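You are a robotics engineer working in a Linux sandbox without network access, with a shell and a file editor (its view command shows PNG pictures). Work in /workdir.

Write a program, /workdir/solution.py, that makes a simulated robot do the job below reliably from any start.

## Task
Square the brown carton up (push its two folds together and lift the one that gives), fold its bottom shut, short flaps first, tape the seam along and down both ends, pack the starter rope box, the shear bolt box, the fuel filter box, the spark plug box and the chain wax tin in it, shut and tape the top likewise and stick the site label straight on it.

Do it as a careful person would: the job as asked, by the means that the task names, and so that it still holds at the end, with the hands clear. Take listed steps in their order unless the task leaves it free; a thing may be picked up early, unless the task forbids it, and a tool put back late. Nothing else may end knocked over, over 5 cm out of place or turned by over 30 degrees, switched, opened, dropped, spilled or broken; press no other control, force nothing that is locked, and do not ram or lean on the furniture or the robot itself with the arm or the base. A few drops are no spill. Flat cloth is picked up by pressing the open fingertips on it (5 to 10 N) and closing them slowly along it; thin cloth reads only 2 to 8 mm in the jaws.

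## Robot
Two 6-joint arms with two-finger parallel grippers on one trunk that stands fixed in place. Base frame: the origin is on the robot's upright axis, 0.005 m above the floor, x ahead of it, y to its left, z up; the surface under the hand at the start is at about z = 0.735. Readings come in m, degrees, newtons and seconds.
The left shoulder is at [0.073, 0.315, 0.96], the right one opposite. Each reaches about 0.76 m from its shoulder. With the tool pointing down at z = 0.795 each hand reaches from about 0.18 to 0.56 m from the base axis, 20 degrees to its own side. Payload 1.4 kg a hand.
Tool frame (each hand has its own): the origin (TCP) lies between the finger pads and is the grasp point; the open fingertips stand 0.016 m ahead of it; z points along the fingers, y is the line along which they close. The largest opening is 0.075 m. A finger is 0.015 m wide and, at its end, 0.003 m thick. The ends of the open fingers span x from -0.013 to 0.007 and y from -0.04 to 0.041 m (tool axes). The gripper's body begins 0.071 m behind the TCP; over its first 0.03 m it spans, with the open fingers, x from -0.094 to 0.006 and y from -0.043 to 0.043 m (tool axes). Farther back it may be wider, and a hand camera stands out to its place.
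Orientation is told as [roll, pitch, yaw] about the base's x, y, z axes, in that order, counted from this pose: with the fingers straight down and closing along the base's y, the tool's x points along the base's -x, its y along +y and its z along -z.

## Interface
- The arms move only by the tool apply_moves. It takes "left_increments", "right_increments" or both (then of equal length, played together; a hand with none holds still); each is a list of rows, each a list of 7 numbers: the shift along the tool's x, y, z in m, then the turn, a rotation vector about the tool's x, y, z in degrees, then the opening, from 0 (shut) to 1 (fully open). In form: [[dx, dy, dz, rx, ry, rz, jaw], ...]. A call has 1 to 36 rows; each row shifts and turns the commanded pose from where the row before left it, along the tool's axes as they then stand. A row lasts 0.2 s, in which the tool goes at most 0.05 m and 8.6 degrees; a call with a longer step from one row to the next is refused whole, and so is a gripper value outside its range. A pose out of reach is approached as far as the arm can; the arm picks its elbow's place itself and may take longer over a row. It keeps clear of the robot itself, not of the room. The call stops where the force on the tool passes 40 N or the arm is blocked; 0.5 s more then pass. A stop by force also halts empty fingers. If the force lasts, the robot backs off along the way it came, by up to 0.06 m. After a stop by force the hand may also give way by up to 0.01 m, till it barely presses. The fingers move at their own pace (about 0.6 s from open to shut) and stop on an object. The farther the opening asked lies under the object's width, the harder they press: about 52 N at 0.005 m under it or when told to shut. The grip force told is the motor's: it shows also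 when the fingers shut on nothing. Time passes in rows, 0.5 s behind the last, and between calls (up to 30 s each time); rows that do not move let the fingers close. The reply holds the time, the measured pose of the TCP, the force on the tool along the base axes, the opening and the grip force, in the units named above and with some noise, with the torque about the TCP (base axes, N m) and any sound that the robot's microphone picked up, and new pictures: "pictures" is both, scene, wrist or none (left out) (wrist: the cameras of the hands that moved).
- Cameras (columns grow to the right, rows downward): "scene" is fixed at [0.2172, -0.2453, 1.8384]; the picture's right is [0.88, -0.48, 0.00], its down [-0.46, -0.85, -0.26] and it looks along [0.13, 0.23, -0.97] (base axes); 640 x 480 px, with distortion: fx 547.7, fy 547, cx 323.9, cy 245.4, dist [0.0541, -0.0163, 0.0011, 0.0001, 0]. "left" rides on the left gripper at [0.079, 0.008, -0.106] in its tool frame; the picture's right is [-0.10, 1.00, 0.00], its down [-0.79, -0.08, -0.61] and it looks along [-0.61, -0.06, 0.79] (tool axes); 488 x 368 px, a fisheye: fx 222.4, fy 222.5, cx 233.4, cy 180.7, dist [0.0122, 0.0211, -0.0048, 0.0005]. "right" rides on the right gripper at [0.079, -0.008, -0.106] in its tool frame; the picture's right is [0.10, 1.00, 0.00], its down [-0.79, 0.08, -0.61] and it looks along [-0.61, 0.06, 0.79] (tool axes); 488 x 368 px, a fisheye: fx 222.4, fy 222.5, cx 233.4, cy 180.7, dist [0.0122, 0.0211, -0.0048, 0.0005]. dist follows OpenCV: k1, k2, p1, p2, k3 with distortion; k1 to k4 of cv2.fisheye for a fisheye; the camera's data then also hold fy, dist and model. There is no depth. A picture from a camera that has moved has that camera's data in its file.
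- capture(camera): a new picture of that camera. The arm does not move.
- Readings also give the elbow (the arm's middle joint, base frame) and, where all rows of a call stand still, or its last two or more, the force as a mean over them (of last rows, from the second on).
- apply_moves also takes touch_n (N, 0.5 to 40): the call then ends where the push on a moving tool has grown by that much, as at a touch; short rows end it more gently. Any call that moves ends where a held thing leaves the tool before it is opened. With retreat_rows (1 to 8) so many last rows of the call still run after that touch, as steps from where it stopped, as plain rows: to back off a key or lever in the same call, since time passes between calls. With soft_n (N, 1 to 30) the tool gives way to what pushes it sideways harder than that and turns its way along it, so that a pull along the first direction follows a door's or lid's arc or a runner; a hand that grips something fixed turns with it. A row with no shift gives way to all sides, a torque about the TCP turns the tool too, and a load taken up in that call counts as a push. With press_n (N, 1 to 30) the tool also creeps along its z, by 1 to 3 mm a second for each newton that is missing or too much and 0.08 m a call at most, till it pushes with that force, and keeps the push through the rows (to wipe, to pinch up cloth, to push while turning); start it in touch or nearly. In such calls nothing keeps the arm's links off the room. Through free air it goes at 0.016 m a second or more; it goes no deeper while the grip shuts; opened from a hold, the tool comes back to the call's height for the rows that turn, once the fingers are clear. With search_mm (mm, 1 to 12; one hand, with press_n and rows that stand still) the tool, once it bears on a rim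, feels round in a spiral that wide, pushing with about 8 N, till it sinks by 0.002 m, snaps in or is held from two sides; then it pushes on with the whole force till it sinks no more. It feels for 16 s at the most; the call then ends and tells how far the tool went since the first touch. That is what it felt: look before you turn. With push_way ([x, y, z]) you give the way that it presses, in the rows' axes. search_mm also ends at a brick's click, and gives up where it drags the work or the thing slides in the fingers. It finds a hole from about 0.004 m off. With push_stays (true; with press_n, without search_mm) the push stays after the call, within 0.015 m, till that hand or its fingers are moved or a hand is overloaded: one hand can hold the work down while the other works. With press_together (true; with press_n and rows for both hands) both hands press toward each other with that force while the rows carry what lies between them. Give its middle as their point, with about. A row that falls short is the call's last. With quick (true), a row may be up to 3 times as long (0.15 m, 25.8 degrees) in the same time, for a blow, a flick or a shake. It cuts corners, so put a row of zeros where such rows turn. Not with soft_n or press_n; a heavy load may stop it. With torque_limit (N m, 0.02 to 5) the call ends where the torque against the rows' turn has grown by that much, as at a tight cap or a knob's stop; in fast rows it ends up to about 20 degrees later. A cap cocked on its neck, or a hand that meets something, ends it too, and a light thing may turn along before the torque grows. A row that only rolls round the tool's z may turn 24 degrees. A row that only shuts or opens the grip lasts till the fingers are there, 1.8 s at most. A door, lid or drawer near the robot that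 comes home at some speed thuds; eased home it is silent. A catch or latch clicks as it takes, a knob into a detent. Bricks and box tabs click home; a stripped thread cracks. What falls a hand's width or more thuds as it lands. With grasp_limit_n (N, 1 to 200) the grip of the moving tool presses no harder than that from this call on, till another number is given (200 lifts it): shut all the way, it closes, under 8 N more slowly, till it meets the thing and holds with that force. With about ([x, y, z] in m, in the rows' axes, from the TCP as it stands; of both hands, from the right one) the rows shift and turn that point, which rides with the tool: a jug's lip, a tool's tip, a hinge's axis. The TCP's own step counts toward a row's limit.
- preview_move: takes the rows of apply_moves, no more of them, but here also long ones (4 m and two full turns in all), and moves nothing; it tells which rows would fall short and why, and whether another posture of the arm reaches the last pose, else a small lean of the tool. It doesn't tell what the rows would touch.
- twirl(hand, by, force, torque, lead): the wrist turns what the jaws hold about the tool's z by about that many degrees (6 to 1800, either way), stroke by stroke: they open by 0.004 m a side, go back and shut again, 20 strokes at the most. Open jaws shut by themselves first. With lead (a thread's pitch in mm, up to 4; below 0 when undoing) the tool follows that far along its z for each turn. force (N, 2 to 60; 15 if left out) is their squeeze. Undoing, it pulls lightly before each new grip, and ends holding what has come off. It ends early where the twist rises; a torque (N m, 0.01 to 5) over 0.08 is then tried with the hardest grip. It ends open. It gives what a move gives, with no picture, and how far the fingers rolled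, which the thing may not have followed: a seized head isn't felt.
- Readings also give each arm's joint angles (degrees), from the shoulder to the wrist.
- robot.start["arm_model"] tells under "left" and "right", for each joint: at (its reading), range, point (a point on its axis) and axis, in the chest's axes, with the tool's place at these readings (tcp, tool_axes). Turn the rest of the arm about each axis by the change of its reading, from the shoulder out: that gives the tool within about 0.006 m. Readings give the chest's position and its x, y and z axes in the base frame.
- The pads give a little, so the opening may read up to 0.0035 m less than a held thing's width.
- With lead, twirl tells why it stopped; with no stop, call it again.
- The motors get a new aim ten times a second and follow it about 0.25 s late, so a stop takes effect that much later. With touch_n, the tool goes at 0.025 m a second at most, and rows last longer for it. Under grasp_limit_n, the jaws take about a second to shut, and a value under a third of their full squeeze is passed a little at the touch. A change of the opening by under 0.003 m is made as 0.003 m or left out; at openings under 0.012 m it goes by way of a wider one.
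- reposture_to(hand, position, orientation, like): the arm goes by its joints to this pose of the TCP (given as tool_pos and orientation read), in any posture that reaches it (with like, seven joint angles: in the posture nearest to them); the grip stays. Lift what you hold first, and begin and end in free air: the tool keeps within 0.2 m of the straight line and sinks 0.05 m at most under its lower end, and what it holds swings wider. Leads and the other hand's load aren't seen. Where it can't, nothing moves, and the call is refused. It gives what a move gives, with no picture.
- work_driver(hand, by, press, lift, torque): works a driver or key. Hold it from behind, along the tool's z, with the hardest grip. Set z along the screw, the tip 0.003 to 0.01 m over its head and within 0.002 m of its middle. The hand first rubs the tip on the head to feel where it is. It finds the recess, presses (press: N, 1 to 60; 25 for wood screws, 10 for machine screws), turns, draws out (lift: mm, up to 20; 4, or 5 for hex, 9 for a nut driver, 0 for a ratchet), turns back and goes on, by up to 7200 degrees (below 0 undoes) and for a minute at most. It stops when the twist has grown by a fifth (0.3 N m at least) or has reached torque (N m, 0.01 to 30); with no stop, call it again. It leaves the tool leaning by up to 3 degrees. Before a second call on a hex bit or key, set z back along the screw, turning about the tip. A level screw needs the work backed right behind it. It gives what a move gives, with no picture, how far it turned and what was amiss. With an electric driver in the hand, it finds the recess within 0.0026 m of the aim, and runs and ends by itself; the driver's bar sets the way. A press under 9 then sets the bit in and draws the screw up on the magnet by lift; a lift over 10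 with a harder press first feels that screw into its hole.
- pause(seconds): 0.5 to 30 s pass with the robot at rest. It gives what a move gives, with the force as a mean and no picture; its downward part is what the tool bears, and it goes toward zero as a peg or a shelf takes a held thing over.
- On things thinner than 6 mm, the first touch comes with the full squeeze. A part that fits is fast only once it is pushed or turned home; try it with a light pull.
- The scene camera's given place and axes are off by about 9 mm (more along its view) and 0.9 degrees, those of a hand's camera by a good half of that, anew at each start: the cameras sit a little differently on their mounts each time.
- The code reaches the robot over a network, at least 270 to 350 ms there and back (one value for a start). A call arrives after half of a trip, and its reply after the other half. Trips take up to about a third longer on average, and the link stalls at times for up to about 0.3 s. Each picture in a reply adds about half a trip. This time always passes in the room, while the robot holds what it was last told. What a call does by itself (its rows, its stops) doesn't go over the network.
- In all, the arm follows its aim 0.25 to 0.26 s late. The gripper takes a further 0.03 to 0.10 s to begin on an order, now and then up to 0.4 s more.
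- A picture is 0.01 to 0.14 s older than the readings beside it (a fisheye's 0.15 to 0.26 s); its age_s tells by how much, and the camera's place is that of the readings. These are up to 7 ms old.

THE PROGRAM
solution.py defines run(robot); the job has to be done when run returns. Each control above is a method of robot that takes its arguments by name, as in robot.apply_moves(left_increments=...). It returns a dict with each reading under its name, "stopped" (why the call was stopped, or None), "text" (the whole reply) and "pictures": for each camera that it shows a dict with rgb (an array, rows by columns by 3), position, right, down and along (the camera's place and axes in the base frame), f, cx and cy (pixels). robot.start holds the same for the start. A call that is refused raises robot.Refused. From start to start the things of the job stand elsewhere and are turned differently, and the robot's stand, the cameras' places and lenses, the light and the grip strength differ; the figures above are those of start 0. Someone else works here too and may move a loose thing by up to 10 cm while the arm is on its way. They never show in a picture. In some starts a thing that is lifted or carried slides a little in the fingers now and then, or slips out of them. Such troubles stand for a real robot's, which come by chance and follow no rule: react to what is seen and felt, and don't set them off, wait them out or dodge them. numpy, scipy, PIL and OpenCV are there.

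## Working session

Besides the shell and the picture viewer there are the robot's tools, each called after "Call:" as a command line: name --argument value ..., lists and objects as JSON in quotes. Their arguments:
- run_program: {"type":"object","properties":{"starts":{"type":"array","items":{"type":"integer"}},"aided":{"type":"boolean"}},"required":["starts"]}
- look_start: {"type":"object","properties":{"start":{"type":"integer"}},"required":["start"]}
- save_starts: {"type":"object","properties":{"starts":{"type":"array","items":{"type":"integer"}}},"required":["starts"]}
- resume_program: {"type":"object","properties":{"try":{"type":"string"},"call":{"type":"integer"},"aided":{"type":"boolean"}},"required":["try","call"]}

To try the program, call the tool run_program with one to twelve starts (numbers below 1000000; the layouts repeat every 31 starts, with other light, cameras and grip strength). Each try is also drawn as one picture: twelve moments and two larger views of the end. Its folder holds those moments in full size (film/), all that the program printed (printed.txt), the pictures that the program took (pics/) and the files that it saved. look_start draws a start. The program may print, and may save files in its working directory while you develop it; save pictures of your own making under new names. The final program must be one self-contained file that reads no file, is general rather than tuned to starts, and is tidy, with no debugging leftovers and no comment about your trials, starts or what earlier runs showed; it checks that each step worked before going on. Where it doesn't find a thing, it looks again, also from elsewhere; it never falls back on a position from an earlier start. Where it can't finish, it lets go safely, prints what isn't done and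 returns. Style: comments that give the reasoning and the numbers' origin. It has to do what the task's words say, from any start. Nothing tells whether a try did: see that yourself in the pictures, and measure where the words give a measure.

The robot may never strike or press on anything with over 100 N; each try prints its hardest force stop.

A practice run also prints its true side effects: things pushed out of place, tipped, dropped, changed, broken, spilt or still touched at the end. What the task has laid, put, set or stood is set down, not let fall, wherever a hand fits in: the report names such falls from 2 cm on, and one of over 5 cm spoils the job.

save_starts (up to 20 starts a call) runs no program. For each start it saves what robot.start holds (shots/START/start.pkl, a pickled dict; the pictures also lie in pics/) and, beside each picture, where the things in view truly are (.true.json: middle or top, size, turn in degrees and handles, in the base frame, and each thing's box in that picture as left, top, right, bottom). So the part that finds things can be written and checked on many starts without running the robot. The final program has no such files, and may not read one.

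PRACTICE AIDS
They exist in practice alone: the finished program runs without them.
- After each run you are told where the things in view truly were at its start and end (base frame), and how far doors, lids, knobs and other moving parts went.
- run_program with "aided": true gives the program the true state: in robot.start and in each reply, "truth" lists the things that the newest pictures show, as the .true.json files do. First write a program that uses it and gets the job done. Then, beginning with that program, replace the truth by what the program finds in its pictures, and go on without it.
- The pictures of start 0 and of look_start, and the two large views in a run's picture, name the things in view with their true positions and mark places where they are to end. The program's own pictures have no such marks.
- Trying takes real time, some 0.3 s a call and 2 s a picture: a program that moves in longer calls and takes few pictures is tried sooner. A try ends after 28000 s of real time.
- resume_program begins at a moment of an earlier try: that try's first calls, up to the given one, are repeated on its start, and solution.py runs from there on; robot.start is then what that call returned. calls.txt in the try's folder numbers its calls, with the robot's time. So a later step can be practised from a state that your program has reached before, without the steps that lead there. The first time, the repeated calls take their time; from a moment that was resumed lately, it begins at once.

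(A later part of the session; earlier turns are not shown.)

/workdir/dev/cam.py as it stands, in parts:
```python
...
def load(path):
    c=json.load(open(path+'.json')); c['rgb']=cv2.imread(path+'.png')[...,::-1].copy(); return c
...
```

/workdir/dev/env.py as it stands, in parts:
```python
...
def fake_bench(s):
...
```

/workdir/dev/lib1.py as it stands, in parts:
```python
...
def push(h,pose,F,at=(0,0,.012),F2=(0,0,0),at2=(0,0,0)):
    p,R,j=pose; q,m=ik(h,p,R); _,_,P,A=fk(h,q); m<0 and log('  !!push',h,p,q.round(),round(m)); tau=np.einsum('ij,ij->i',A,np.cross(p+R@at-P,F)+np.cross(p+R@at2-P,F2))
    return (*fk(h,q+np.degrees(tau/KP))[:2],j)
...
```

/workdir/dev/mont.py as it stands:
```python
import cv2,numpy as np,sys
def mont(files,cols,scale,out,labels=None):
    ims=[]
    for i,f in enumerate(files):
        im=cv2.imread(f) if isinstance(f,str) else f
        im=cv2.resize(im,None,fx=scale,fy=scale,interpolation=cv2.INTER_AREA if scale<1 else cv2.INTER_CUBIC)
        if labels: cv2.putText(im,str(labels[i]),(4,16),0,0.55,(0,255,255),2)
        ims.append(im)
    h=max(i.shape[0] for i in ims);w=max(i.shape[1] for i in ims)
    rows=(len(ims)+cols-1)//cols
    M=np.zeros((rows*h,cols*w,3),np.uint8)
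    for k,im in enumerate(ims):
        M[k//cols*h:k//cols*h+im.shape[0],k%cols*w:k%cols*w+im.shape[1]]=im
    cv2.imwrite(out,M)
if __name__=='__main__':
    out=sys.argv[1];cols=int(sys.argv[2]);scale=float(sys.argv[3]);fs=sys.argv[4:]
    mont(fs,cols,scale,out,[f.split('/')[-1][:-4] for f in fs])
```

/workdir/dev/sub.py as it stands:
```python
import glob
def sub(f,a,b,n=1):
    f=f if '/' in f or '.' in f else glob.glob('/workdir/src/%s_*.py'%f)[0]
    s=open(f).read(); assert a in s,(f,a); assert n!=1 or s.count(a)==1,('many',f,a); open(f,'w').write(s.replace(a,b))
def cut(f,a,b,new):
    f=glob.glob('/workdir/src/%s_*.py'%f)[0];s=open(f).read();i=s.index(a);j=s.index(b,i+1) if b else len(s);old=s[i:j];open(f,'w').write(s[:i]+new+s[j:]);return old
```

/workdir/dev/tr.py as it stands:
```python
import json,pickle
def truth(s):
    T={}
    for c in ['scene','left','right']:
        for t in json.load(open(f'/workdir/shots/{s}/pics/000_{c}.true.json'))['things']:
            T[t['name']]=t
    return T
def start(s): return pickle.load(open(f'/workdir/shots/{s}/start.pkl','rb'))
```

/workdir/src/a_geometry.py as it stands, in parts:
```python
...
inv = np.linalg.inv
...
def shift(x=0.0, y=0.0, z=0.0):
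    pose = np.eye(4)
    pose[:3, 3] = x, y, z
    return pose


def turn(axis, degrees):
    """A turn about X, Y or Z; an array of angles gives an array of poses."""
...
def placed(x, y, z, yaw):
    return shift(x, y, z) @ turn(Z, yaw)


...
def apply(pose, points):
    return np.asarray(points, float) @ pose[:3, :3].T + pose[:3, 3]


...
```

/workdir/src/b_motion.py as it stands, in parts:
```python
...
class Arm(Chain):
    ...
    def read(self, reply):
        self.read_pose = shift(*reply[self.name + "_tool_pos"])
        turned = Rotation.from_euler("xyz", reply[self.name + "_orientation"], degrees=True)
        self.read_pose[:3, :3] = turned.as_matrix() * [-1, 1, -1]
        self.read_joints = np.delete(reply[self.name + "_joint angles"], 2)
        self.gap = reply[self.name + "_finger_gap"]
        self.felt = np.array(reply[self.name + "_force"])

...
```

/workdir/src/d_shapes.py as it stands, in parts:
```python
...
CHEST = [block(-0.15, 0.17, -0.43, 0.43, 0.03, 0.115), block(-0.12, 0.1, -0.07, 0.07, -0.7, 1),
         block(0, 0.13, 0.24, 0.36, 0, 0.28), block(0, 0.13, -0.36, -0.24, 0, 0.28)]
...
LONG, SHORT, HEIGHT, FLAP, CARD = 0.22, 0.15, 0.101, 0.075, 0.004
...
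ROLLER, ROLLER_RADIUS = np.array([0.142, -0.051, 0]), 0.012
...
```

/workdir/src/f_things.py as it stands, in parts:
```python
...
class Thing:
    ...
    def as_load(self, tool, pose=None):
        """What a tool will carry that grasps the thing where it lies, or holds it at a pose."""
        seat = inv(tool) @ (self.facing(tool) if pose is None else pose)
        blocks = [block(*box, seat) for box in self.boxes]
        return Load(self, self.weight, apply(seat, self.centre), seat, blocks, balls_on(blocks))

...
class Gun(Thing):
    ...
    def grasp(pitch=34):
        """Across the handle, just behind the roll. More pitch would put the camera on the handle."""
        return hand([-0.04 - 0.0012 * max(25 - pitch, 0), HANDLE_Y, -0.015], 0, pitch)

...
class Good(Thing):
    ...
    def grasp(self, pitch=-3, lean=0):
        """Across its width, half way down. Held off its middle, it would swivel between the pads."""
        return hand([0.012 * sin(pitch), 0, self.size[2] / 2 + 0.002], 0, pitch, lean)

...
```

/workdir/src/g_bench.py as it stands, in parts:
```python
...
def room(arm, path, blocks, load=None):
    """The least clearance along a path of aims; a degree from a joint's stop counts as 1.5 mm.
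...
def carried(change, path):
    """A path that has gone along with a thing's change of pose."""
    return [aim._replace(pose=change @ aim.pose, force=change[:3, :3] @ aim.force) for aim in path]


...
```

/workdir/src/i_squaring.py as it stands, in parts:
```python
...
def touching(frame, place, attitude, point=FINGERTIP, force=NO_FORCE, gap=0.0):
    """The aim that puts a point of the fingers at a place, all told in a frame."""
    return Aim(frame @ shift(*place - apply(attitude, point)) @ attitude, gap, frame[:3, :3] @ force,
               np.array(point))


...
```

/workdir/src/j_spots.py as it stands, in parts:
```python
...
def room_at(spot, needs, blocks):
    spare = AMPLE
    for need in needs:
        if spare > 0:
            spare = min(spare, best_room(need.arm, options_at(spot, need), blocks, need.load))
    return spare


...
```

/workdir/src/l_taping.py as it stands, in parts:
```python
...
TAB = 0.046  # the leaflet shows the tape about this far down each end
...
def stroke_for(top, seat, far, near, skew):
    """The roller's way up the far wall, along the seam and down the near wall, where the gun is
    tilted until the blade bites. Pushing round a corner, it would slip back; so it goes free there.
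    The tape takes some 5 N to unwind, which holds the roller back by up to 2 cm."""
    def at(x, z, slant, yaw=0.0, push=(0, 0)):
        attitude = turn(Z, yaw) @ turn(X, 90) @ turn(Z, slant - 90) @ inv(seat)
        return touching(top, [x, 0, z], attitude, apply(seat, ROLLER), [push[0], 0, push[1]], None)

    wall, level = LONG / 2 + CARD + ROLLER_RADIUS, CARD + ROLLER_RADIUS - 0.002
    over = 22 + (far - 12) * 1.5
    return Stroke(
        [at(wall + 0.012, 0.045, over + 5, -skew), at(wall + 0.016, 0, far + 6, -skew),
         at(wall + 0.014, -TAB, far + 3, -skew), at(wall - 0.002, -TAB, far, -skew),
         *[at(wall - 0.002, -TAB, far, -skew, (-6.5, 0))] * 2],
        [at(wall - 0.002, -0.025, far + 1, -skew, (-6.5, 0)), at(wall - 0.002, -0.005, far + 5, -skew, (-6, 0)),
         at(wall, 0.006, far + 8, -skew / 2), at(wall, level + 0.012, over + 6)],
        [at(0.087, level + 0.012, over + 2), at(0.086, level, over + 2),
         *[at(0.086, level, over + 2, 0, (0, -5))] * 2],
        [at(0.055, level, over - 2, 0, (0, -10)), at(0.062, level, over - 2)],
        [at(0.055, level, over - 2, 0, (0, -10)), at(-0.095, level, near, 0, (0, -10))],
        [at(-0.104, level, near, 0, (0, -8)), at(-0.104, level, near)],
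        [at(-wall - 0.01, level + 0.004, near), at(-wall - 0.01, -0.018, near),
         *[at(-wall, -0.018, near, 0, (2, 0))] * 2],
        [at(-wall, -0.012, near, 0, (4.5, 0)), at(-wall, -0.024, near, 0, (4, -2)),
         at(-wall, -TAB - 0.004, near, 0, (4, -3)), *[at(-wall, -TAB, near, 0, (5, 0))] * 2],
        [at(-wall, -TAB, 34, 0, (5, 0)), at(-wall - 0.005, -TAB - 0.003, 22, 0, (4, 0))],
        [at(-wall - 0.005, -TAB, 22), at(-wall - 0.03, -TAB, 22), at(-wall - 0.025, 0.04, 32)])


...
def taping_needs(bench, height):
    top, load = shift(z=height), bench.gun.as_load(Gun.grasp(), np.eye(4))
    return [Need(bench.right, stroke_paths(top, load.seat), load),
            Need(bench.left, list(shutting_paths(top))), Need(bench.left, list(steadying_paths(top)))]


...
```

```bash
cd /workdir && cat src/f_things.py src/z_run.py
```

```text
# ---------------------------------------------------------------- the things on the table

class Thing:
    """A rigid thing that lies on the table: how it looks, the room it takes, and where it is."""

    def __init__(self, name, colour, faces, boxes, yaws, height=0.0, weight=0.0, centre=(0, 0, 0)):
        self.name, self.colour, self.faces, self.boxes = name, colour, faces, boxes
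        self.yaws = yaws  # the ways it may lie
        self.height = height  # of its frame over the table
        self.weight, self.centre = weight, centre
        self.pose = None  # while it is not found yet, in a hand or packed
        self.home = None  # where it was first taken from
        self.arm = None  # the one on its side of the table
        self.neighbours = []

    def blocks(self):
        return [] if self.pose is None else [block(*box, self.pose) for box in self.boxes]

    def blocks_at_home(self):
        return [] if self.home is None else [block(*box, self.home) for box in self.boxes]

    def screens(self):
        """The blocks of the other things that are high enough to hide a part of this one."""
        blocks = [each for other in self.neighbours for each in Thing.blocks(other)]
        return [(pose, half) for pose, half in blocks if pose[2, 3] + half[2] > 0.02]

    def facing(self, tool):
        return self.pose

    def as_load(self, tool, pose=None):
        """What a tool will carry that grasps the thing where it lies, or holds it at a pose."""
        seat = inv(tool) @ (self.facing(tool) if pose is None else pose)
        blocks = [block(*box, seat) for box in self.boxes]
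        return Load(self, self.weight, apply(seat, self.centre), seat, blocks, balls_on(blocks))

    def fit_at(self, views, x, y, yaw):
        def model(v):
            return {self.colour: apply(placed(v[0], v[1], self.height, v[2]), self.faces)}
        return fit(views, model, [x, y, yaw], [0.02, 0.02, 12 if len(self.yaws) > 1 else 1e-3],
                   screens=self.screens())

    def take(self, values):
        self.pose = placed(*values[:2], self.height, values[2])

    def accept(self, found):
        """Take a fit's values if it is good; less will do if it only confirms what was believed."""
        stayed = self.pose is not None and norm(found.values[:2] - self.pose[:2, 3]) < 0.012
        good = found.match > (0.4 if stayed else 0.55) and found.shown > 100
        if good:
            self.take(found.values)
        return good

    def refit(self, views):
        """Correct the pose by views in which the thing should be about where it was."""
        return self.accept(self.fit_at(views, *self.pose[:2, 3], yaw_of(self.pose)))

    def fits_on(self, views, free):
        level = self.height + self.faces[..., 2].mean()
        plan = np.where(free, from_above(views, self.colour, level), -1)
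        return [self.fit_at(views, x, y, yaw)
                for score, x, y, yaw in likely_places(plan, self.faces, self.yaws)[:6] if score > 0.15]

    def best_fit(self, views, free):
        """Look for the thing where it was and on all the free cells of the ground plan."""
        fits = self.fits_on(views, free)
        if self.pose is not None:
            fits.append(self.fit_at(views, *self.pose[:2, 3], yaw_of(self.pose)))
        return max(fits, key=lambda found: found.match, default=Fit(np.zeros(3), 0, 0, None))


class Gun(Thing):
    width, grip = 0.022, 200  # of its handle; as hard as the jaws can
    pitches = 34, 28, 20, 10, 0

    def __init__(self):
        super().__init__("tape gun", "gun", np.vstack([GUN_HANDLE, GUN_ROLL]), GUN_BOXES,
                         range(-110, 71, 10), GUN_HALF, 4.3, (0.015, -0.005, 0))

    @staticmethod
    def grasp(pitch=34):
        """Across the handle, just behind the roll. More pitch would put the camera on the handle."""
        return hand([-0.04 - 0.0012 * max(25 - pitch, 0), HANDLE_Y, -0.015], 0, pitch)

    def grasps(self):
        for pitch in self.pitches:
            yield (34 - pitch) / 3000, [Aim(shift(z=height) @ self.pose @ self.grasp(pitch), 0.05)
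                                        for height in (0.08, 0)]


class Good(Thing):
    """One of the things to pack; its frame is in the middle of its foot."""

    grip = 12  # newtons; a light box is spoilt by a hard grip
    pitches = -2, -5, 1, 5, 12, -12, 24, 36, 48

    def __init__(self, name, colour, size):
        self.size = length, width, height = size
        self.width, self.round = width, length == width
        box = (-length / 2, length / 2, -width / 2, width / 2, 0, height)
        outline = circle(0, 0, length / 2) if self.round else rectangle(*box[:4])
        super().__init__(name, colour, prism(outline, 0, height), [box],
                         [0] if self.round else range(0, 180, 30), 0.0, 0.7, height / 2 * Z)

    def facing(self, tool):
        """Of its poses that look alike, the one whose y is nearest to the tool's."""
        off = wrap(yaw_of(tool @ turn(Z, 90)) - 90 - yaw_of(self.pose))
        return self.pose @ turn(Z, off if self.round else 180 * (abs(off) > 90))

    def grasp(self, pitch=-3, lean=0):
        """Across its width, half way down. Held off its middle, it would swivel between the pads."""
        return hand([0.012 * sin(pitch), 0, self.size[2] / 2 + 0.002], 0, pitch, lean)

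    def grasps(self):
        outward = np.degrees(np.arctan2(*(self.pose - self.arm.shoulder)[1::-1, 3]))
        yaws = outward + np.arange(-75, 76, 25) if self.round else yaw_of(self.pose) + np.array([0, 180])
        for yaw, pitch, lean in itertools.product(yaws, self.pitches, (0, -8, 8, -16, 16)):
            pose = placed(*self.pose[:3, 3], yaw) @ self.grasp(pitch, lean)
            yield (abs(pitch) / 6000 + abs(lean) / 2000 + abs(wrap(yaw - outward)) / 1e5,
                   [Aim(shift(z=height) @ pose, min(self.width + 0.022, OPENING)) for height in (0.06, 0.03, 0)])


class Carton(Thing):
    """The carton, with its frame on the table under its middle. It changes shape: corner is the
    angle between its walls, flaps how far each is folded in, and tilt how it rests."""

    name, colour, yaws, height, pose = "carton", "card", range(-135, -40, 5), 0.0, None

    def __init__(self):
        self.corner, self.flaps, self.tilt = 2.0, np.zeros(8), turn(X, 90)
        self.taped = False  # whether the flaps at +z are

    def at(self, pose):
        """A likeness of the carton at another pose."""
        other = copy.copy(self)
        other.pose, other.flaps = pose, self.flaps.copy()
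        return other

    def become(self, other):
        vars(self).update(vars(other))

    def shut(self):
        """Its likeness with the upper flaps taped down."""
        other = self.at(self.pose)
        other.corner, other.flaps[:4], other.taped = 90.0, 90, True
        return other

    def tipped(self, goal):
        """Its likeness after a quarter turn away from the robot. When it then stands, its ends are
        renamed so that +z is up."""
        other = self.at(goal)
        other.tilt = (turn(Y, 90) @ inv(ahead(self.pose)) @ self.pose @ self.tilt).round()
        if other.tilt[2, 2] < 0:
            other.tilt, other.flaps = other.tilt @ turn(Y, 180), np.roll(self.flaps, 4)
            other.corner, other.taped = 180 - self.corner, False
        if other.tilt[2, 2] > 0:
            other.pose, other.tilt = goal @ other.tilt, np.eye(4)
        other.yaws = yaw_of(other.pose) + np.arange(-40, 41, 8)
        return other

    @property
    def stands(self):
        return self.tilt[2, 2] > 0.5

    def holds(self, pose):
        return (np.abs(inv(self.pose) @ pose)[:2, 3] < [LONG / 2, SHORT / 2]).all()

    def shape(self, corner, flaps):
        faces = apply(self.tilt, carton_faces(corner, flaps))
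        return faces - faces[..., 2].min() * Z

    @property
    def faces(self):
        return self.shape(self.corner, self.flaps)

    @property
    def boxes(self):
        return [np.c_[self.faces.min((0, 1)), self.faces.max((0, 1))].ravel()]

    @property
    def body(self):
        """The frame in its middle."""
        return resting(self.pose, self.tilt, carton_faces(self.corner, self.flaps))

    @property
    def top(self):
        """The frame between the hinges of the standing carton's upper long flaps."""
        return self.body @ shift(z=HEIGHT / 2)

    def blocks(self):
        if self.pose is None:
            return []
        return [block(-length / 2, length / 2, -CARD, 0, 0, depth, self.body @ pose)
                for pose, length, depth in carton_panels(self.corner, self.flaps)]

    def fit_at(self, views, x, y, yaw):
        def model(v):
            return {"card": apply(placed(v[0], v[1], 0, v[2]),
                                  self.shape(v[3], np.r_[v[4:], self.flaps[4:]]))}
        return fit(views, model, [x, y, yaw, self.corner, *self.flaps[:4]],
                   [0.03, 0.03, 10, 10 if self.flaps.max() < 80 else 0.5, *np.where(self.taped, 0.01, 2 + self.flaps[:4] / 10)], FROM_AFAR,
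                   self.screens())

    def take(self, values):
        super().take(values)
        self.corner, self.flaps[:4] = values[3] if values[3] > AJAR else 2.0, values[4:]
        self.yaws = values[2] + np.arange(-80, 81, 8)

    def fits_on(self, views, free):
        """Until it is tipped up, it may have opened by any angle."""
        believed, fits = self.corner, []
        opening = self.pose is not None and np.allclose(self.tilt, turn(X, 90))
        for self.corner in (2, 25, 55, 85) if opening else [believed]:
            fits += super().fits_on(views, free)
            fits += [self.fit_at(views, *self.pose[:2, 3], yaw_of(self.pose))] if opening else []
        self.corner = believed
        return fits


# ---------------------------------------------------------------- the job

def stand_up(bench):
    if not bench.carton.stands:
        if bench.carton.corner < SQUARE_ENOUGH:
            square_up(bench)
        tip_over(bench, CROSSWISE, later=flap_needs(bench, FLAP + HEIGHT, True))


def fold_short_flaps(bench):
    bring(bench, CROSSWISE, flap_needs(bench, bench.carton.top[2, 3], True))
    push_flaps(bench, lambda arm: overfolding_paths(ahead(bench.carton.top), arm), fold_flaps(bench), 92)


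def fold_long_flaps(bench, last):
    """At a spot that suits the taping too, and if it can what comes after that."""
    height = bench.carton.top[2, 3]
    bring(bench, LENGTHWISE, taping_needs(bench, height) + flap_needs(bench, height, False),
          label_needs(bench, height) if last else tipping_needs(bench, bench.carton.at(np.eye(4)).shut()),
          bench.gun.blocks_at_home() * last)
    fold_flaps(bench)


def turn_over(bench):
    carton = bench.carton
    if carton.taped and carton.stands:
        bring(bench, LENGTHWISE, tipping_needs(bench, carton.at(np.eye(4))))
        tip_over(bench, LENGTHWISE)
    if not carton.stands:
        tip_over(bench, LENGTHWISE)


def stand_clear(bench):
    for thing in filter(None, [arm.load.thing for arm in bench.arms]):
        put(bench, thing, [(-AMPLE, thing.home), *parking_places(bench, thing)])
    bench.travel({arm: Aim(arm.links(SURVEY[2])[-1], 0.03) for arm in bench.arms})


STEPS = [("look round", Bench.survey),
         ("square the carton up", square_up),
         ("stand it on end", stand_up),
         ("fold the bottom's short flaps", fold_short_flaps),
         ("fold the bottom's long flaps", fold_long_flaps, False),
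         ("tape the bottom", tape_seam),
         ("lay the tape gun down", lay_gun_down, True),
         ("turn the carton over", turn_over),
         *((f"pack the {name}", lambda bench, k: pack(bench, bench.goods[k]), k) for k, name in enumerate(GOODS)),
         ("fold the top's short flaps", fold_short_flaps),
         ("fold the top's long flaps", fold_long_flaps, True),
         ("tape the top", tape_seam),
         ("put the tape gun back", lay_gun_down, False),
         ("stick the label on", stick_label),
         ("take the hands away", stand_clear)]


def run(robot):
    bench = Bench(robot)
    for k, (_, step, *arguments) in enumerate(STEPS):
        try:
            persist(step, bench, *arguments)
        except Failed as trouble:
            print(f"Giving up, since {trouble}. Not done:", "; ".join(name for name, *_ in STEPS[k:]))
            with contextlib.suppress(Failed):
                stand_clear(bench)
            return
```

```bash
cd /workdir && sed -n 178,200p src/b_motion.py; sed -n 1,28p src/g_bench.py; grep -n "GUN\|ROLLER\|HANDLE" src/d_shapes.py; cat dev/x_ends.py; cat dev/mk.py
```

```text
            pose = arm.command = arm.read_pose
            angles = Rotation.from_matrix(pose[:3, :3] * [-1, 1, -1]).as_euler("xyz", degrees=True)
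            try:
                self.call("reposture_to", hand=arm.name, position=pose[:3, 3].tolist(),
                          orientation=angles.tolist())
            except Failed:
                pass  # a stop by force has itself put the command there
            arm.aim = Aim(arm.pose, arm.aim.gap)

    def swing(self, ways, gap=None):
        """Take arms through joint angles, one set of them a row."""
        return self.move({arm: [Aim(pose, gap) for pose in arm.links(way)[:, -1]]
                          for arm, way in ways.items()}, speed=0.5)

    def look(self, arms=None):
        """New views from the hands' cameras. A picture is up to 0.26 s old and the arm trails by
        as much again, so the arms first stand still."""
        arms = arms or self.arms
        reply = self.move({arm: [arm.aim] for arm in arms}, pictures="wrist")
        return [View(reply["pictures"][arm.name], arm, self.arms) for arm in arms]


# ---------------------------------------------------------------- looking and finding ways

AMPLE = 0.015  # more clearance than this is no better: a hand gets within about 5 mm of its aim
Choice = namedtuple("Choice", "score room option")


def clearance(arm, path, blocks):
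    frames = arm.links(arm.joints_for(np.array([aim.pose for aim in path]))[0])
    return distance_to(blocks, arm_balls(frames, arm.gap, arm.load)).min()


def room(arm, path, blocks, load=None):
    """The least clearance along a path of aims; a degree from a joint's stop counts as 1.5 mm.
    Only the fingers and what they hold may touch the table."""
    q, margin = arm.joints_for(np.array([aim.pose for aim in path]))
    if margin.min() < 0:
        return -1.0
    frames = arm.links(q)
    gap = max(arm.gap if aim.gap is None else aim.gap for aim in path)
    spare = min(0.0015 * margin.min(), (body_balls(frames) @ [0, 0, 1, -1]).min() + 0.005,
                distance_to(blocks, arm_balls(frames, gap, load or arm.load)).min())
    # For a push the hand is sent farther than it gets, and the robot refuses that near its chest.
    sent = [at + GIVE * arm.torques(links, apply(aim.pose, aim.at), aim.force)
            for at, links, aim in zip(q, frames, path) if spare > 0 and norm(aim.force) > 6]
    return min(spare, distance_to(CHEST, body_balls(arm.links(sent))).min()) if sent else spare

157:GUN_HALF = 0.029
158:HANDLE_Y = -0.0176
159:ROLLER, ROLLER_RADIUS = np.array([0.142, -0.051, 0]), 0.012
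160:HANDLE_SECTION = np.array([[0.008, -0.015], [0.011, -0.012], [0.011, 0.012], [0.008, 0.015]])  # one half
161:GUN_HANDLE = np.roll(prism(np.r_[HANDLE_SECTION, -HANDLE_SECTION] + [HANDLE_Y, 0], -0.1515, -0.022), 1, -1)
162:GUN_ROLL = prism(circle(0.039, 0.0075, 0.055, 16), -0.025, 0.024)
163:GUN_BOXES = [(-0.1535, -0.02, HANDLE_Y - 0.011, HANDLE_Y + 0.011, -GUN_HALF, GUN_HALF),
164:             (-0.016, 0.094, -0.048, 0.0625, -GUN_HALF, GUN_HALF),
165:             (0.094, 0.154, -0.063, -0.01, -GUN_HALF, GUN_HALF)]

def persist(step,b,*a):
    with contextlib.suppress(Failed): step(b,*a)
def extra(b):
    t=ahead(b.carton.top)
    peek(b,b.left,apply(t,[-.114,0,-.02]),[(y,p,d) for y in(-45,-55,-62) for p in(40,30,50,20) for d in(.25,.2)])
    peek(b,b.left,apply(t,[.114,0,-.02]),[(y,p,d) for y in(-130,-120,-112) for p in(30,20,40,10,0) for d in(.25,.2)])
# mk.py [from=RUN_startS:STEP] [stop=K] [dbg=N] [x=extra.py]  -> solution.py (dev build)
import sys,glob,pickle
A=dict(a.split('=') for a in sys.argv[1:]);C={k:int(v) for k,v in A.items() if k in('stop','dbg','split')}
if 'cams' in A: C['cams']=A['cams']
if 'from' in A:
    r,k=A['from'].split(':');r,s=r.split('_');d=glob.glob('/workdir/runs/%03d_start%s'%(int(r),s))[0];C['src']=d+'/state%02d.pkl'%int(k);C['first']=int(A.get('first',k))
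    print('resume',d.split('/')[-1],pickle.load(open(C['src'],'rb'))[1]['n'])
s=''.join(open(f).read() for f in sorted(glob.glob('/workdir/src/*.py')))+'\nCFG=%r\n'%C+open('/workdir/dev/freeze.py').read()+open('/workdir/dev/hook.py').read()+(open(A['x']).read() if 'x' in A else '')
compile(s,'solution.py','exec');open('/workdir/solution.py','w').write(s)
```

```bash
cd /workdir && sed -n 1,110p src/j_spots.py; cat dev/env.py | head -80
```

```text
# ---------------------------------------------------------------- moving the carton

# Each piece of work wants the carton at a spot of its own: with its long side pointing away from
# the robot, or across. A need is an arm's choice of paths for that work, in the carton's frame.
LENGTHWISE, CROSSWISE = 0, -90
Need = namedtuple("Need", "arm options load", defaults=(Load(),))
ENOUGH = 0.008
MOVE_COST = 0.01  # so much more room is worth moving the carton for


def turned_to(pose, yaw, period=180):
    """Of the poses that differ by half turns, or by quarter turns, the one nearest to a yaw."""
    return pose @ turn(Z, period * round((yaw - yaw_of(pose)) / period))


def ahead(pose):
    return turned_to(pose, 0, 90)


def options_at(spot, need):
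    return [(cost, carried(spot, path)) for cost, path in need.options]


def room_at(spot, needs, blocks):
    spare = AMPLE
    for need in needs:
        if spare > 0:
            spare = min(spare, best_room(need.arm, options_at(spot, need), blocks, need.load))
    return spare


def with_later(spare, spot, later, blocks):
    """Needs that could be met elsewhere count only once there is enough room for the others."""
    return min(spare, max(room_at(spot, later, blocks), 0) + ENOUGH) if spare > ENOUGH else spare


def make_way(bench, keep_out, spot=np.eye(4), needs=(), things=None):
    """Put aside the loose things that lie in some blocks or leave no room for some needs."""
    staying = bench.fixtures()
    swept = [each for need in needs for each in swept_by(
        need.arm, best_path(need.arm, options_at(spot, need), staying, need.load) or [], need.load)]
    least = min(room_at(spot, needs, staying), ENOUGH)
    for thing in things or bench.loose:
        if thing.pose is None:
            continue
        if (distance_to(keep_out, balls_on(thing.blocks())) < ENOUGH
                or room_at(spot, needs, staying + thing.blocks()) < least):
            LOG('  park', thing.name)
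            persist(put, bench, thing, parking_places(bench, thing, keep_out + swept))
        staying += thing.blocks()


def hull(carton, pose, margin):
    at, half = block(*carton.boxes[0], pose)
    return at, half + margin


def standing_room(bench, carton, poses, keep_free=(), overhang=0.02):
    """The room round the carton at each of some poses; it may overhang the table by a little."""
    around = moved(np.array(poses), balls_on([block(*carton.boxes[0])]))
    return np.minimum(distance_to([*bench.fixtures(), *keep_free], around) - 0.005,
                      bench.on_table(around).min(1) + overhang)


def spots_for(bench, carton, yaw, keep_free=()):
    """Where the carton can stand. A spot costs more the farther off and the tighter it is, and for
    each loose thing that lies there."""
    spots = np.array([placed(x, y, 0, yaw + turned) for x in np.arange(0.28, 0.57, 0.02)
                      for y in np.arange(-0.3, 0.31, 0.025) for turned in range(-36, 37, 6)])
    spare = standing_room(bench, carton, spots, keep_free)
    spots, spare = spots[spare > 0.005], spare[spare > 0.005]
    costs = (np.maximum(AMPLE - spare, 0) + norm((spots - carton.pose)[:, :3, 3]) / 60
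             + np.abs(wrap(yaw_of(spots) - yaw)) / 3e4)
    for thing in bench.loose:
        if thing.pose is not None:
            costs += (0.004 if thing is bench.gun else 0.002) * (distance_to([hull(carton, np.eye(4), 0.05)],
                                          moved(inv(spots), balls_on(thing.blocks()))) < 0)
    return list(zip(costs, spots))


def pinch_flap(bench, arm, path, grip):
    """Go to a path's second aim and shut the jaws on a flap there. Returns the rest of the path."""
    bench.move({arm: path[:2]}, speed=0.08)
    DBG('astride')
    bench.move({arm: [path[1]._replace(gap=0)]}, grasp_limit_n=grip)
    DBG('pinched')
    if not 0.001 < arm.gap < path[1].gap - 0.025:
        bench.move({arm: [path[1]] * 3 + path[:1]}, speed=0.08)
        raise Failed("the fingers missed the flap")
    return path[2:]


def rolling(carton, goal, angles):
    """The frames of the carton's far lower edge as it is tipped over that and drawn to a goal."""
    start = ahead(carton.pose)
    far = apply(inv(start) @ carton.pose, carton.faces)[..., 0].max()
    return np.array([between(start @ shift(far), goal @ shift(-carton.body[2, 3]), np.interp(angle, [15, 75], [0, 1]))
                     @ turn(Y, angle) @ shift(-far) for angle in angles])


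def raising_paths(carton, goal, arm):
    """A hand pinches the lying carton's upper flap and swings it up. It cannot come in level, so
    its jaws grip lightly, and close as the flap turns in line with them."""
    edge = shift(-HEIGHT / 2 - FLAP, -SHORT / 2 * cos(carton.corner), 2 * carton.body[2, 3] - CARD / 2)
    angles = np.array([0, 0, 0, 0, 10, 20, 32, 45, 57, 68, 79, 90, 90, 90, 90, 90, 90])
    rolled = rolling(carton, goal, angles) @ edge
    rolled[0] = rolled[0] @ shift(-0.04)
    rolled[2:-5, 2, 3] += 0.004
# exec'd by offline scripts: loads src + helpers
import sys,glob,pickle,time,os,json
sys.path.insert(0,'/workdir/dev')
for _f in sorted(glob.glob('/workdir/src/*.py')): exec(compile(open(_f).read(),_f,'exec'))
from tr import truth,start
from mont import mont
np.set_printoptions(precision=3,suppress=True,linewidth=200)
def load_survey(s,cal=True):
    d=glob.glob('/workdir/runs/042_start%d'%s)[0];st,A=pickle.load(open(d+'/survey.pkl','rb'));arms={}
    for n,a in A.items():
        arms[n]=Arm(n,start(s));arms[n].__dict__.update({k:x for k,x in a.items() if k!='shoulder'})
    views=[]
    for x in st:
        v=View.__new__(View);v.__dict__.update(x);v.arm=arms[x['arm']];v.states={arms[n]:q for n,q in x['states'].items()};v.loads={};views.append(v)
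    arms=list(arms.values())
    if cal:
        for a,(z,m,sh,cl) in zip(arms,pickle.load(open(d+'/cal.pkl','rb'))): a.zero_error=z;a.mount=m;a.shoulder=shift(*sh-.74*Z);a.cloud=cl-.74*Z
    for v in views: v.place()
    for a in arms: a.grey=balance([v for v in views if v.arm is a])
    return views,arms,d
def drawpoly(im,v,P,col,k=1,closed=True):
    P=np.asarray(P,float);Q=np.vstack([np.linspace(a,b,8) for a,b in zip(P,np.roll(P,-1,0))]);uv=v.pixels(apply(inv(v.pose),Q))
    cv2.polylines(im,[np.int32(((uv+.5)*k-.5)*16)],True,col,1,cv2.LINE_AA,4)
def big(v,k): return cv2.resize(v.rgb[...,::-1],None,fx=k,fy=k,interpolation=cv2.INTER_CUBIC)

def outline(im,v,faces,col=(255,0,255)):
    cv2.drawContours(im,cv2.findContours(silhouette(v,faces),cv2.RETR_LIST,cv2.CHAIN_APPROX_NONE)[0],-1,col,1)
class FakeRobot:
    class Refused(Exception): pass
    def __init__(s,n): s.start=start(n)
def replay_survey(s):
    views,arms,d=load_survey(s,False);b=Bench(FakeRobot(s));b.left,b.right=b.arms=arms;it=iter(views)
    for v in views:v.maps={}
    b.swing=lambda *a,**k:None;b.look=lambda *a:[next(it),next(it)]
    b.survey();del b.swing,b.look;return b,views
def fake_bench(s):
    f='/workdir/dev/benches/%d.pkl'%s
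    if os.path.exists(f):
        b=Bench(FakeRobot(s));thaw(b,f);return b
    b=Bench(FakeRobot(s));T=truth(s);z0=[t for t in T.values() if 'box' in t['name']][0]['foot_top_z'][0]
    for a in b.arms: a.shoulder=Chain(a.side,z0).shoulder;a.aim=Aim(a.links(SURVEY[-1])[-1],0);a.gap=0
    I=T['brown carton inside'];b.carton.pose=placed(*I['top'][:2],0,I['yaw'])@shift(.075,.045)
    for t in b.things[2:]:
        n=[k for k in T if k.endswith(t.name)]
        if n: t.pose=placed(*T[n[0]]['centre'][:2],t.height,T[n[0]]['yaw']+90*(t is b.label))
    return b
exec(open('/workdir/dev/freeze.py').read())
def LOG(*a): pass
def DBG(*a): pass
def STATE(*a): return ""
CFG={}
def dry(b,verbose=False):
    "make a bench run without a robot: moves succeed at once, things are where expected"
    global gauge,fit,coloured,seam_is_covered
    b.rows=0
    for t in b.loose:
        if t.arm is None: t.arm=b.right if t is b.gun or t.round else b.left
    def call(control,**k):
        b.rows+=max([len(v) for n,v in k.items() if n.endswith('increments')]+[0])+4;G.n+=1
        for a in b.arms:
            q=a.joints_for(shift(*.02*unit(a.aim.force)*(norm(a.aim.force)>18))@a.aim.pose)[0];a.read_joints=q-a.zero_error-a.strain(q,a.aim)[1]
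            if a.aim.gap>0 or not a.load.blocks: a.gap=a.aim.gap
            if 'grasp_limit_n' in k and a.name+'_increments' in k and a.aim.gap==0:
                t=min([t for t in b.things if t.pose is not None],key=lambda t:distance_to(t.blocks(),np.r_[a.tip,0][None]));a.gap=getattr(t,'width',.003)
        return {'stopped':None,'heard':''}
    def move(paths,speed=.12,rest=0,**k):
        r=Rig.move(b,paths,speed,rest,**k);G.n-=1;b.rows-=4;call('',**k,**{a.name+'_increments':[] for a in paths});f=sys._getframe(1)
        return dict(r,heard='rip rip'+' snap'*('cut' in (f.f_locals.get('part'),f.f_back.f_locals.get('part'))))
    b.move=move;b.call=call;b.look=lambda *a:[None]
    Thing.refit=lambda *a,**k:True;Thing.best_fit=lambda *a:Fit(0,1,1,1);gauge=lambda *a:None;coloured=lambda *a:-1;seam_is_covered=lambda *a:True;fit=lambda *a:Fit(np.zeros(4),1,999,0)
    return b
def load_views(run,*ns,state=None):
    d=glob.glob('/workdir/runs/%03d_start%s'%tuple(map(int,run.split('_'))))[0];b=Bench(FakeRobot(0));thaw(b,d+'/'+state+'.pkl' if state else sorted(glob.glob(d+'/state*.pkl'))[-1]);arms={a.name:a for a in b.arms};out=[]
    for n in ns:
        for f in sorted(glob.glob(d+'/views/%03d_[lr]*.pkl'%n)):
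            x=pickle.load(open(f,'rb'));v=View.__new__(View);v.__dict__.update(x);v.arm=arms[x['arm']];v.states={arms[k]:q for k,q in x['states'].items()};v.loads={arms[k]:Load(None,*q) for k,q in x.get('loads',{}).items()};v.place();out.append(v)
    return b,out
def topview(b,extra=(),k=330):
    im=np.full((int(.95*k),int(1.6*k),3),40,np.uint8)
    def px(P): P=np.asarray(P);return np.int32(np.c_[(.85-P[:,1])*k,(.95-P[:,0])*k])
```

```bash
cd /workdir && for d in runs/117_start* runs/111_start* runs/11[89]_* runs/12[012]_*; do echo $d; grep -h "shut (\|round_edge\|near_wall\|  cut" $d/printed.txt | cut -c1-170; done 2>/dev/null | awk '{ $1=$1; print }' | cut -c1-130 | head -120
```

```text
runs/117_start1
runs/117_start10
runs/117_start2
runs/117_start3
runs/117_start5
runs/117_start6
runs/117_start8
runs/117_start9
runs/111_start0
runs/111_start12
runs/111_start17
runs/111_start29
runs/111_start4
runs/111_start7
runs/118_start6
runs/119_start6
runs/120_start6
runs/121_start6
runs/122_start6
```

```bash
cd /workdir && cat > /tmp/a.py <<'E'
exec(open('/workdir/dev/env.py').read())
b=fake_bench(6);load=b.gun.as_load(Gun.grasp(),np.eye(4))
for H in (FLAP+HEIGHT,HEIGHT+2*CARD):
  top=shift(z=H)
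  def at(x,z,slant,yaw=0.,push=(0,0)):
    attitude = turn(Z, yaw) @ turn(X, 90) @ turn(Z, slant - 90) @ inv(load.seat)
    return touching(top, [x, 0, z], attitude, apply(load.seat, ROLLER), [push[0], 0, push[1]], None)
  wall=LONG/2+CARD+ROLLER_RADIUS
  spots=[placed(x,y,0,t) for x in np.arange(.28,.57,.02) for y in np.arange(-.3,.31,.05) for t in range(-36,37,12)]
  S=stroke_for(top,load.seat,12,48,8);far=S.start+S.far_wall+S.onto_top
  N=taping_needs(b,H)[1:]
  ok=[s for s in spots if room(b.right,carried(s,far),CHEST,load)>.005 and room_at(s,N,CHEST)>.005]
  print(H,len(ok))
  for near in (43,48,53,58,63):
    print(near,[sum(room(b.right,carried(s,[at(-wall-.01,.017,near,yaw),at(-wall-.01,-.018,near,yaw),at(-wall,-TAB,near,yaw)]),CHEST,load)>.005 for s in ok) for yaw in(-8,0,8)])
E
python3 /tmp/a.py
```

```text
0.176 46
43 [np.int64(4), np.int64(9), np.int64(11)]
48 [np.int64(0), np.int64(2), np.int64(7)]
53 [np.int64(0), np.int64(0), np.int64(0)]
58 [np.int64(0), np.int64(0), np.int64(0)]
63 [0, np.int64(0), np.int64(0)]
0.10900000000000001 69
43 [np.int64(0), np.int64(8), np.int64(17)]
48 [np.int64(0), np.int64(0), np.int64(4)]
53 [np.int64(0), np.int64(0), np.int64(0)]
58 [np.int64(0), np.int64(0), np.int64(0)]
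63 [np.int64(0), np.int64(0), np.int64(0)]
```

```bash
cd /workdir && cat dev/sl.sh; ls runs/117_start3 | head -8; for d in runs/117_start* runs/111_start* runs/11[89]_* runs/12[012]_*; do echo $d; grep -h "shut (\|round_edge\|near_wall\|  cut" $d/log.txt | cut -c1-170; done 2>/dev/null | awk '{ $1=$1; print }' | cut -c1-100 | head -60
```

```text
# sl.sh RUN_START STEP [width] : the log of one step
d=/workdir/runs/$(echo $1 | sed 's/_/_start/'); awk -v k="$2" '/^== /{p=($2==k)} p' $d/log.txt | sed 's/the commanded pose is now the measured one//; s/ \+/ /g' | cut -c1-${3:-170}
calls.txt
film
film.png
log.txt
pics
printed.txt
solution.py
state00.pkl
runs/117_start1
shut (18, 48, 14) |l e[-2 -1 0] 1d F[ 0 0 17] g34 bbf=90 fbf=90 lbf=96 rbf=95 brown=[0.46, 0.029] -1
round_edge 1 False |r e[-7 2 -6] 1d F[-5 0 -5] g21
near_wall 1 False |r e[2 5 8] 1d F[-6 -2 0] g21
cut 0 True |r e[-3 0 -1] 1d F[ 0 0 -7] g21
runs/117_start10
shut (15, 48, 11) |l e[-3 -5 1] 1d F[ 0 -2 20] g34 bbf=90 fbf=90 lbf=96 rbf=94 brown=[0.374, 0.046] 
round_edge 1 False |r e[-5 0 -2] 1d F[-3 -2 -5] g21
near_wall 2 False |r e[2 3 9] 2d F[-5 -3 1] g21
cut 0 True |r e[-3 3 2] 1d F[ 0 2 -6] g21
shut (15, 48, 11) |l e[-1 -3 -2] 1d F[ 0 -1 19] g34 btf=90 fbf=90 ftf=90 lbf=89 ltf=95 lw=92 rtf=95 
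round_edge 2 False |r e[-8 -2 -9] 2d F[-5 0 -5] g21
near_wall 1 False |r e[-1 0 0] 0d F[-8 -1 -1] g21
cut 0 True |r e[-4 0 -2] 0d F[ 0 1 -7] g21
runs/117_start2
shut (15, 48, 11) |l e[ 0 -5 2] 1d F[ 0 0 18] g35 bbf=90 fbf=90 lbf=94 rbf=96 brown=[0.475, -0.017] 
round_edge 1 False |r e[-7 2 -8] 2d F[-5 1 -5] g21
near_wall 1 False |r e[17 -2 17] 4d F[-4 -1 -2] g21
shut (18, 48, 14) |l e[-11 1 0] 2d F[-4 2 21] g35 bbf=90 fbf=90 lbf=94 rbf=96 brown=[0.509, -0.021] 
round_edge 2 False |r e[26 8 34] 9d F[-2 0 -4] g21
runs/117_start3
shut (12, 43, 8) |l e[-2 -5 2] 1d F[ 1 0 19] g37 bbf=90 fbf=90 lbf=98 rbf=97 brown=[0.414, -0.022] -
round_edge 1 False |r e[-7 0 -7] 2d F[-5 2 -4] g21
near_wall 2 False |r e[3 2 7] 1d F[-4 -3 -2] g21
cut 0 True |r e[-3 0 -2] 1d F[ 0 0 -6] g21
shut (12, 43, 8) |l e[-9 5 1] 2d F[-2 1 22] g35 bbf=90 fbf=90 lbf=98 rbf=100 brown=[0.417, -0.03] -1
round_edge 0 False |r e[-8 1 -7] 2d F[-5 1 -5] g21
near_wall 2 False |r e[2 3 8] 2d F[-6 -2 0] g21
cut 0 True |r e[-3 0 -3] 1d F[ 0 1 -6] g21
shut (15, 43, 11) |l e[-4 -3 -1] 1d F[ 2 0 19] g34 btf=90 ftf=90 lbf=89 ltf=95 lw=90 rtf=95 brown=[0
round_edge 1 False |r e[-11 0 -6] 3d F[-5 -2 -4] g21
near_wall 1 False |r e[-1 3 3] 1d F[-6 -1 -1] g21
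cut 0 True |r e[-3 -3 -2] 1d F[ 0 0 -6] g21
runs/117_start5
shut (15, 48, 11) |l e[ 0 -2 1] 1d F[-1 0 20] g34 bbf=90 fbf=90 lbf=97 lw=91 rbf=97 brown=[0.468, -0
round_edge 2 False |r e[-7 0 -5] 2d F[-4 2 -6] g21
near_wall 1 False |r e[2 2 7] 1d F[-7 -1 -1] g21
cut 0 True |r e[-2 3 1] 1d F[-1 1 -7] g21
shut (15, 48, 11) |l e[-3 0 -2] 1d F[ 1 -1 18] g34 bbf=90 btf=90 ftf=90 ltf=95 rbf=89 rtf=95 brown=[
round_edge 2 False |r e[-5 -3 -8] 2d F[-2 -2 -3] g21
near_wall 1 False |r e[ 0 -1 -2] 0d F[-6 -4 2] g21
cut 0 True |r e[ 1 -1 -2] 1d F[ 3 -1 -5] g21
runs/117_start6
shut (12, 43, 8) |l e[-1 -3 1] 1d F[ 0 -1 18] g34 bbf=90 fbf=90 lbf=96 rbf=96 brown=[0.452, -0.097] 
round_edge 1 False |r e[-7 -1 -5] 2d F[-4 3 -5] g21
near_wall 1 False |r e[21 -7 22] 6d F[-4 -1 -2] g21
shut (15, 48, 11) |l e[-4 -2 0] 1d F[-1 1 18] g34 bbf=90 fbf=90 lbf=96 rbf=96 brown=[0.484, -0.11] 1
runs/117_start8
shut (12, 43, 8) |l e[-6 -7 -1] 1d F[ 0 1 18] g35 bbf=90 fbf=90 lbf=97 rbf=95 brown=[0.421, -0.047] 
round_edge 1 False |r e[-7 0 -5] 2d F[-4 2 -5] g21
near_wall 1 False |r e[ 4 2 10] 2d F[-4 0 -1] g21
cut 1 True |r e[-2 2 2] 0d F[ 0 -1 -6] g21
shut (15, 43, 11) |l e[-2 -8 -4] 1d F[ 0 1 16] g35 btf=90 ftf=90 lbf=89 ltf=94 lw=91 rtf=97 brown=[0
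round_edge 1 False |r e[-5 -1 -5] 2d F[-5 -1 -5] g21
near_wall 1 False |r e[0 0 0] 0d F[-4 -3 0] g21
cut 0 True |r e[-1 -3 -1] 1d F[ 2 0 -5] g21
runs/117_start9
shut (12, 43, 8) |l e[-3 -1 -1] 1d F[ 0 -1 20] g36 bbf=90 fbf=90 lbf=96 rbf=96 brown=[0.425, -0.049]
round_edge 1 False |r e[-4 -2 -4] 1d F[-4 2 -6] g21
near_wall 1 False |r e[ 3 1 10] 2d F[-5 0 0] g21
```

```bash
cd /workdir && python3 - <<'E'
exec(open('/workdir/dev/sub.py').read())
sub('l','''        [at(-wall - 0.01, level + 0.004, near), at(-wall - 0.01, -0.018, near),
         *[at(-wall, -0.018, near, 0, (2, 0))] * 2],
        [at(-wall, -0.012, near, 0, (4.5, 0)), at(-wall, -0.024, near, 0, (4, -2)),
         at(-wall, -TAB - 0.004, near, 0, (4, -3)), *[at(-wall, -TAB, near, 0, (5, 0))] * 2],
        [at(-wall, -TAB, 34, 0, (5, 0)),''','''        [at(-wall - 0.01, level + 0.004, near, 3), at(-wall - 0.012, -0.018, near, 7),
         *[at(-wall - 0.002, -0.018, near, 7, (2, 0))] * 2],
        [at(-wall - 0.002, -0.012, near, 7, (4.5, 0)), *[at(-wall - 0.002, -TAB, near, 7, (5, 0))] * 2],
        [at(-wall, -TAB, 34, 3, (5, 0)),''')
E
python3 dev/mk.py from=117_6:5 stop=6 dbg=0 x=dev/x_ends.py
```

```text
resume 117_start6 94
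```

Call:
resume_program --try "117_start6" --call 94 --aided true

```text
start 6: the program ran to its end; ended at 463 s after 26 calls; force stops 0; side effects: sp gun is still touched; picture: runs/123_start6/film.png
truly, at the start (base frame, m): brown carton middle [0.339, -0.128, 0.748], turned -89.0 degrees; starter rope box middle [0.447, 0.28, 0.758], turned 78.0 degrees; brown carton inside top [0.294, -0.128, 0.825], turned -89.0 degrees; shear bolt box middle [0.419, 0.166, 0.761], turned -9.0 degrees; fuel filter box middle [0.389, 0.079, 0.765], turned -55.0 degrees; spark plug box middle [0.301, 0.1, 0.759], turned -90.0 degrees; chain wax tin middle [0.166, -0.647, 0.764], turned -74.0 degrees; site label middle [0.542, -0.002, 0.821], turned -105.0 degrees; brown carton back wall middle [0.341, -0.277, 0.757], turned to 178.0 degrees (shut 90.0, open 0.0); brown carton back top flap middle [0.429, -0.276, 0.757], turned to 0.0 degrees (shut 90.0, open 0.0); brown carton back bottom flap middle [0.252, -0.278, 0.757], turned to 0.0 degrees (shut 90.0, open 0.0); brown carton front top flap middle [0.428, -0.127, 0.748], turned to 0.0 degrees (shut 90.0, open 0.0); brown carton left wall middle [0.339, -0.092, 0.754], turned to 2.0 degrees (shut 90.0, open 0.0); brown carton front bottom flap middle [0.25, -0.129, 0.748], turned to 0.0 degrees (shut 90.0, open 0.0); brown carton left top flap middle [0.423, -0.092, 0.754], turned to 0.0 degrees (shut 90.0, open 0.0); brown carton left bottom flap middle [0.254, -0.093, 0.754], turned to 0.0 degrees (shut 90.0, open 0.0)
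truly, at the end (base frame, m): brown carton middle [0.451, -0.097, 0.873], turned 170.0 degrees; starter rope box middle [0.447, 0.28, 0.758], turned 78.0 degrees; brown carton inside top [0.437, -0.173, 0.917], turned 170.0 degrees; shear bolt box middle [0.419, 0.166, 0.761], turned -9.0 degrees; fuel filter box middle [0.387, 0.367, 0.765], turned 47.0 degrees; spark plug box middle [0.301, 0.1, 0.759], turned -90.0 degrees; chain wax tin middle [0.166, -0.647, 0.764], turned -74.0 degrees; site label middle [0.542, -0.002, 0.821], turned -105.0 degrees; red tape gun middle [0.258, -0.151, 1.112], turned -7.0 degrees; brown carton right bottom flap middle [0.368, -0.158, 0.915], turned to 96.3 degrees (shut 90.0, open 0.0); brown carton right wall middle [0.33, -0.153, 0.873], turned to 92.4 degrees (shut 90.0, open 0.0); brown carton front bottom flap middle [0.444, -0.135, 0.923], turned to 90.5 degrees (shut 90.0, open 0.0); brown carton right top flap middle [0.331, -0.153, 0.788], turned to -0.0 degrees (shut 90.0, open 0.0); brown carton back bottom flap middle [0.437, -0.212, 0.923], turned to 90.4 degrees (shut 90.0, open 0.0); brown carton back wall middle [0.43, -0.249, 0.873], turned to 87.6 degrees (shut 90.0, open 0.0); brown carton front top flap middle [0.451, -0.098, 0.784], turned to 2.1 degrees (shut 90.0, open 0.0)
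truly, parts that move: brown carton back wall turns from 90 (shut) to 0 (open) degrees: 178 at the start, 87.6 to 178 on the way, 87.6 at the end; brown carton back top flap turns from 90 (shut) to 0 (open) degrees: 0 at the start, 0 to 0.7 on the way, 0.7 at the end; brown carton back bottom flap turns from 90 (shut) to 0 (open) degrees: 0 at the start, 0 to 90.5 on the way, 90.4 at the end; brown carton front top flap turns from 90 (shut) to 0 (open) degrees: 0 at the start, 0 to 3.5 on the way, 2.1 at the end; brown carton left wall turns from 90 (shut) to 0 (open) degrees: 2 at the start, 2 to 2 on the way, 2 at the end; brown carton front bottom flap turns from 90 (shut) to 0 (open) degrees: 0 at the start, 0 to 90.5 on the way, 90.5 at the end; brown carton left top flap turns from 90 (shut) to 0 (open) degrees: 0 at the start, 0 to 0 on the way, 0 at the end; brown carton left bottom flap turns from 90 (shut) to 0 (open) degrees: 0 at the start, 0 to 96.8 on the way, 96.8 at the end
```

```bash
cd /workdir && sh dev/sl.sh 123_6 5 130; ls runs/123_start6/pics | tail -4
```

```text
== 5 tape the bottom #94 t=0 cpu=0
 fit #96 tape gun [ 0.3 -0.523] [-6] m0.80 650 d[3 1 1] 
 take tape gun |r e[-2 2 1] 1d F[0 0 0] g21
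 fit #101 carton [ 0.437 -0.171] [174 88 54 90 55 99] m0.89 1018 d[-2 0 0] bbf=52 fbf=52 lbf=96 rbf=96 brown=[0.457, -0.096] 173
 gauge #102 tape gun [ 0.152 -3.636 1.32 ] 0.7419 228.9 [1.357 1.417 0.6 ]
 shut (12, 43, 8) |l e[ 0 -3 3] 1d F[ 2 -2 22] g34 bbf=90 fbf=90 lbf=96 rbf=96 brown=[0.451, -0.097] 170
 start 1 False |r e[2 0 1] 1d F[ 3 0 -4] g21 96 brown=[0.451, -0.097] 170
 far_wall 1 False |r e[-2 1 -3] 1d F[ 5 -1 -2] g21 96 brown=[0.451, -0.097] 170
 onto_top 1 False |r e[-3 2 0] 1d F[2 0 4] g21 96 brown=[0.451, -0.097] 170
 first_part 1 False |r e[ 2 1 10] 2d F[-1 0 -5] g21 96 brown=[0.451, -0.097] 170
 along 4 False |r e[ 3 -3 1] 1d F[2 0 5] g21 96 brown=[0.451, -0.097] 170
 to_edge 1 False |r e[ 3 -1 7] 1d F[ 1 -2 -4] g21 96 brown=[0.451, -0.097] 170
 round_edge 0 False |r e[-7 -2 -6] 2d F[-4 1 -5] g21 96 brown=[0.451, -0.097] 170
 near_wall 2 False |r e[ 0 -1 6] 0d F[-4 0 -1] g21 96 brown=[0.451, -0.097] 170
 cut 0 True |r e[-1 6 6] 1d F[-8 2 -4] g21 96 brown=[0.452, -0.095] 170
 away 0 False |r e[0 1 3] 0d F[ 0 -1 -7] g21 96 brown=[0.452, -0.095] 170
 fit #118 carton [ 0.431 -0.174] [169 90 90 90 90 90] m0.68 483 d[-5 -4 -4] bbf=90 fbf=90 ftf=2 lbf=96 rbf=96 brown=[0.451, -0.097
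 seam [ -4 -2 -7 -13 -17 4 29 54 69 78 75]
peek 120 -55 50 0.25
no peek
154_left.json
154_left.png
156_left.json
156_left.png
```

```bash
cd /workdir && python3 - <<'E'
import cv2,numpy as np
a=cv2.imread('runs/123_start6/pics/156_left.png');b=cv2.imread('runs/123_start6/pics/154_left.png')
cv2.imwrite('v/a.png',np.hstack([a,b]))
E
```

```text
(no output)
```

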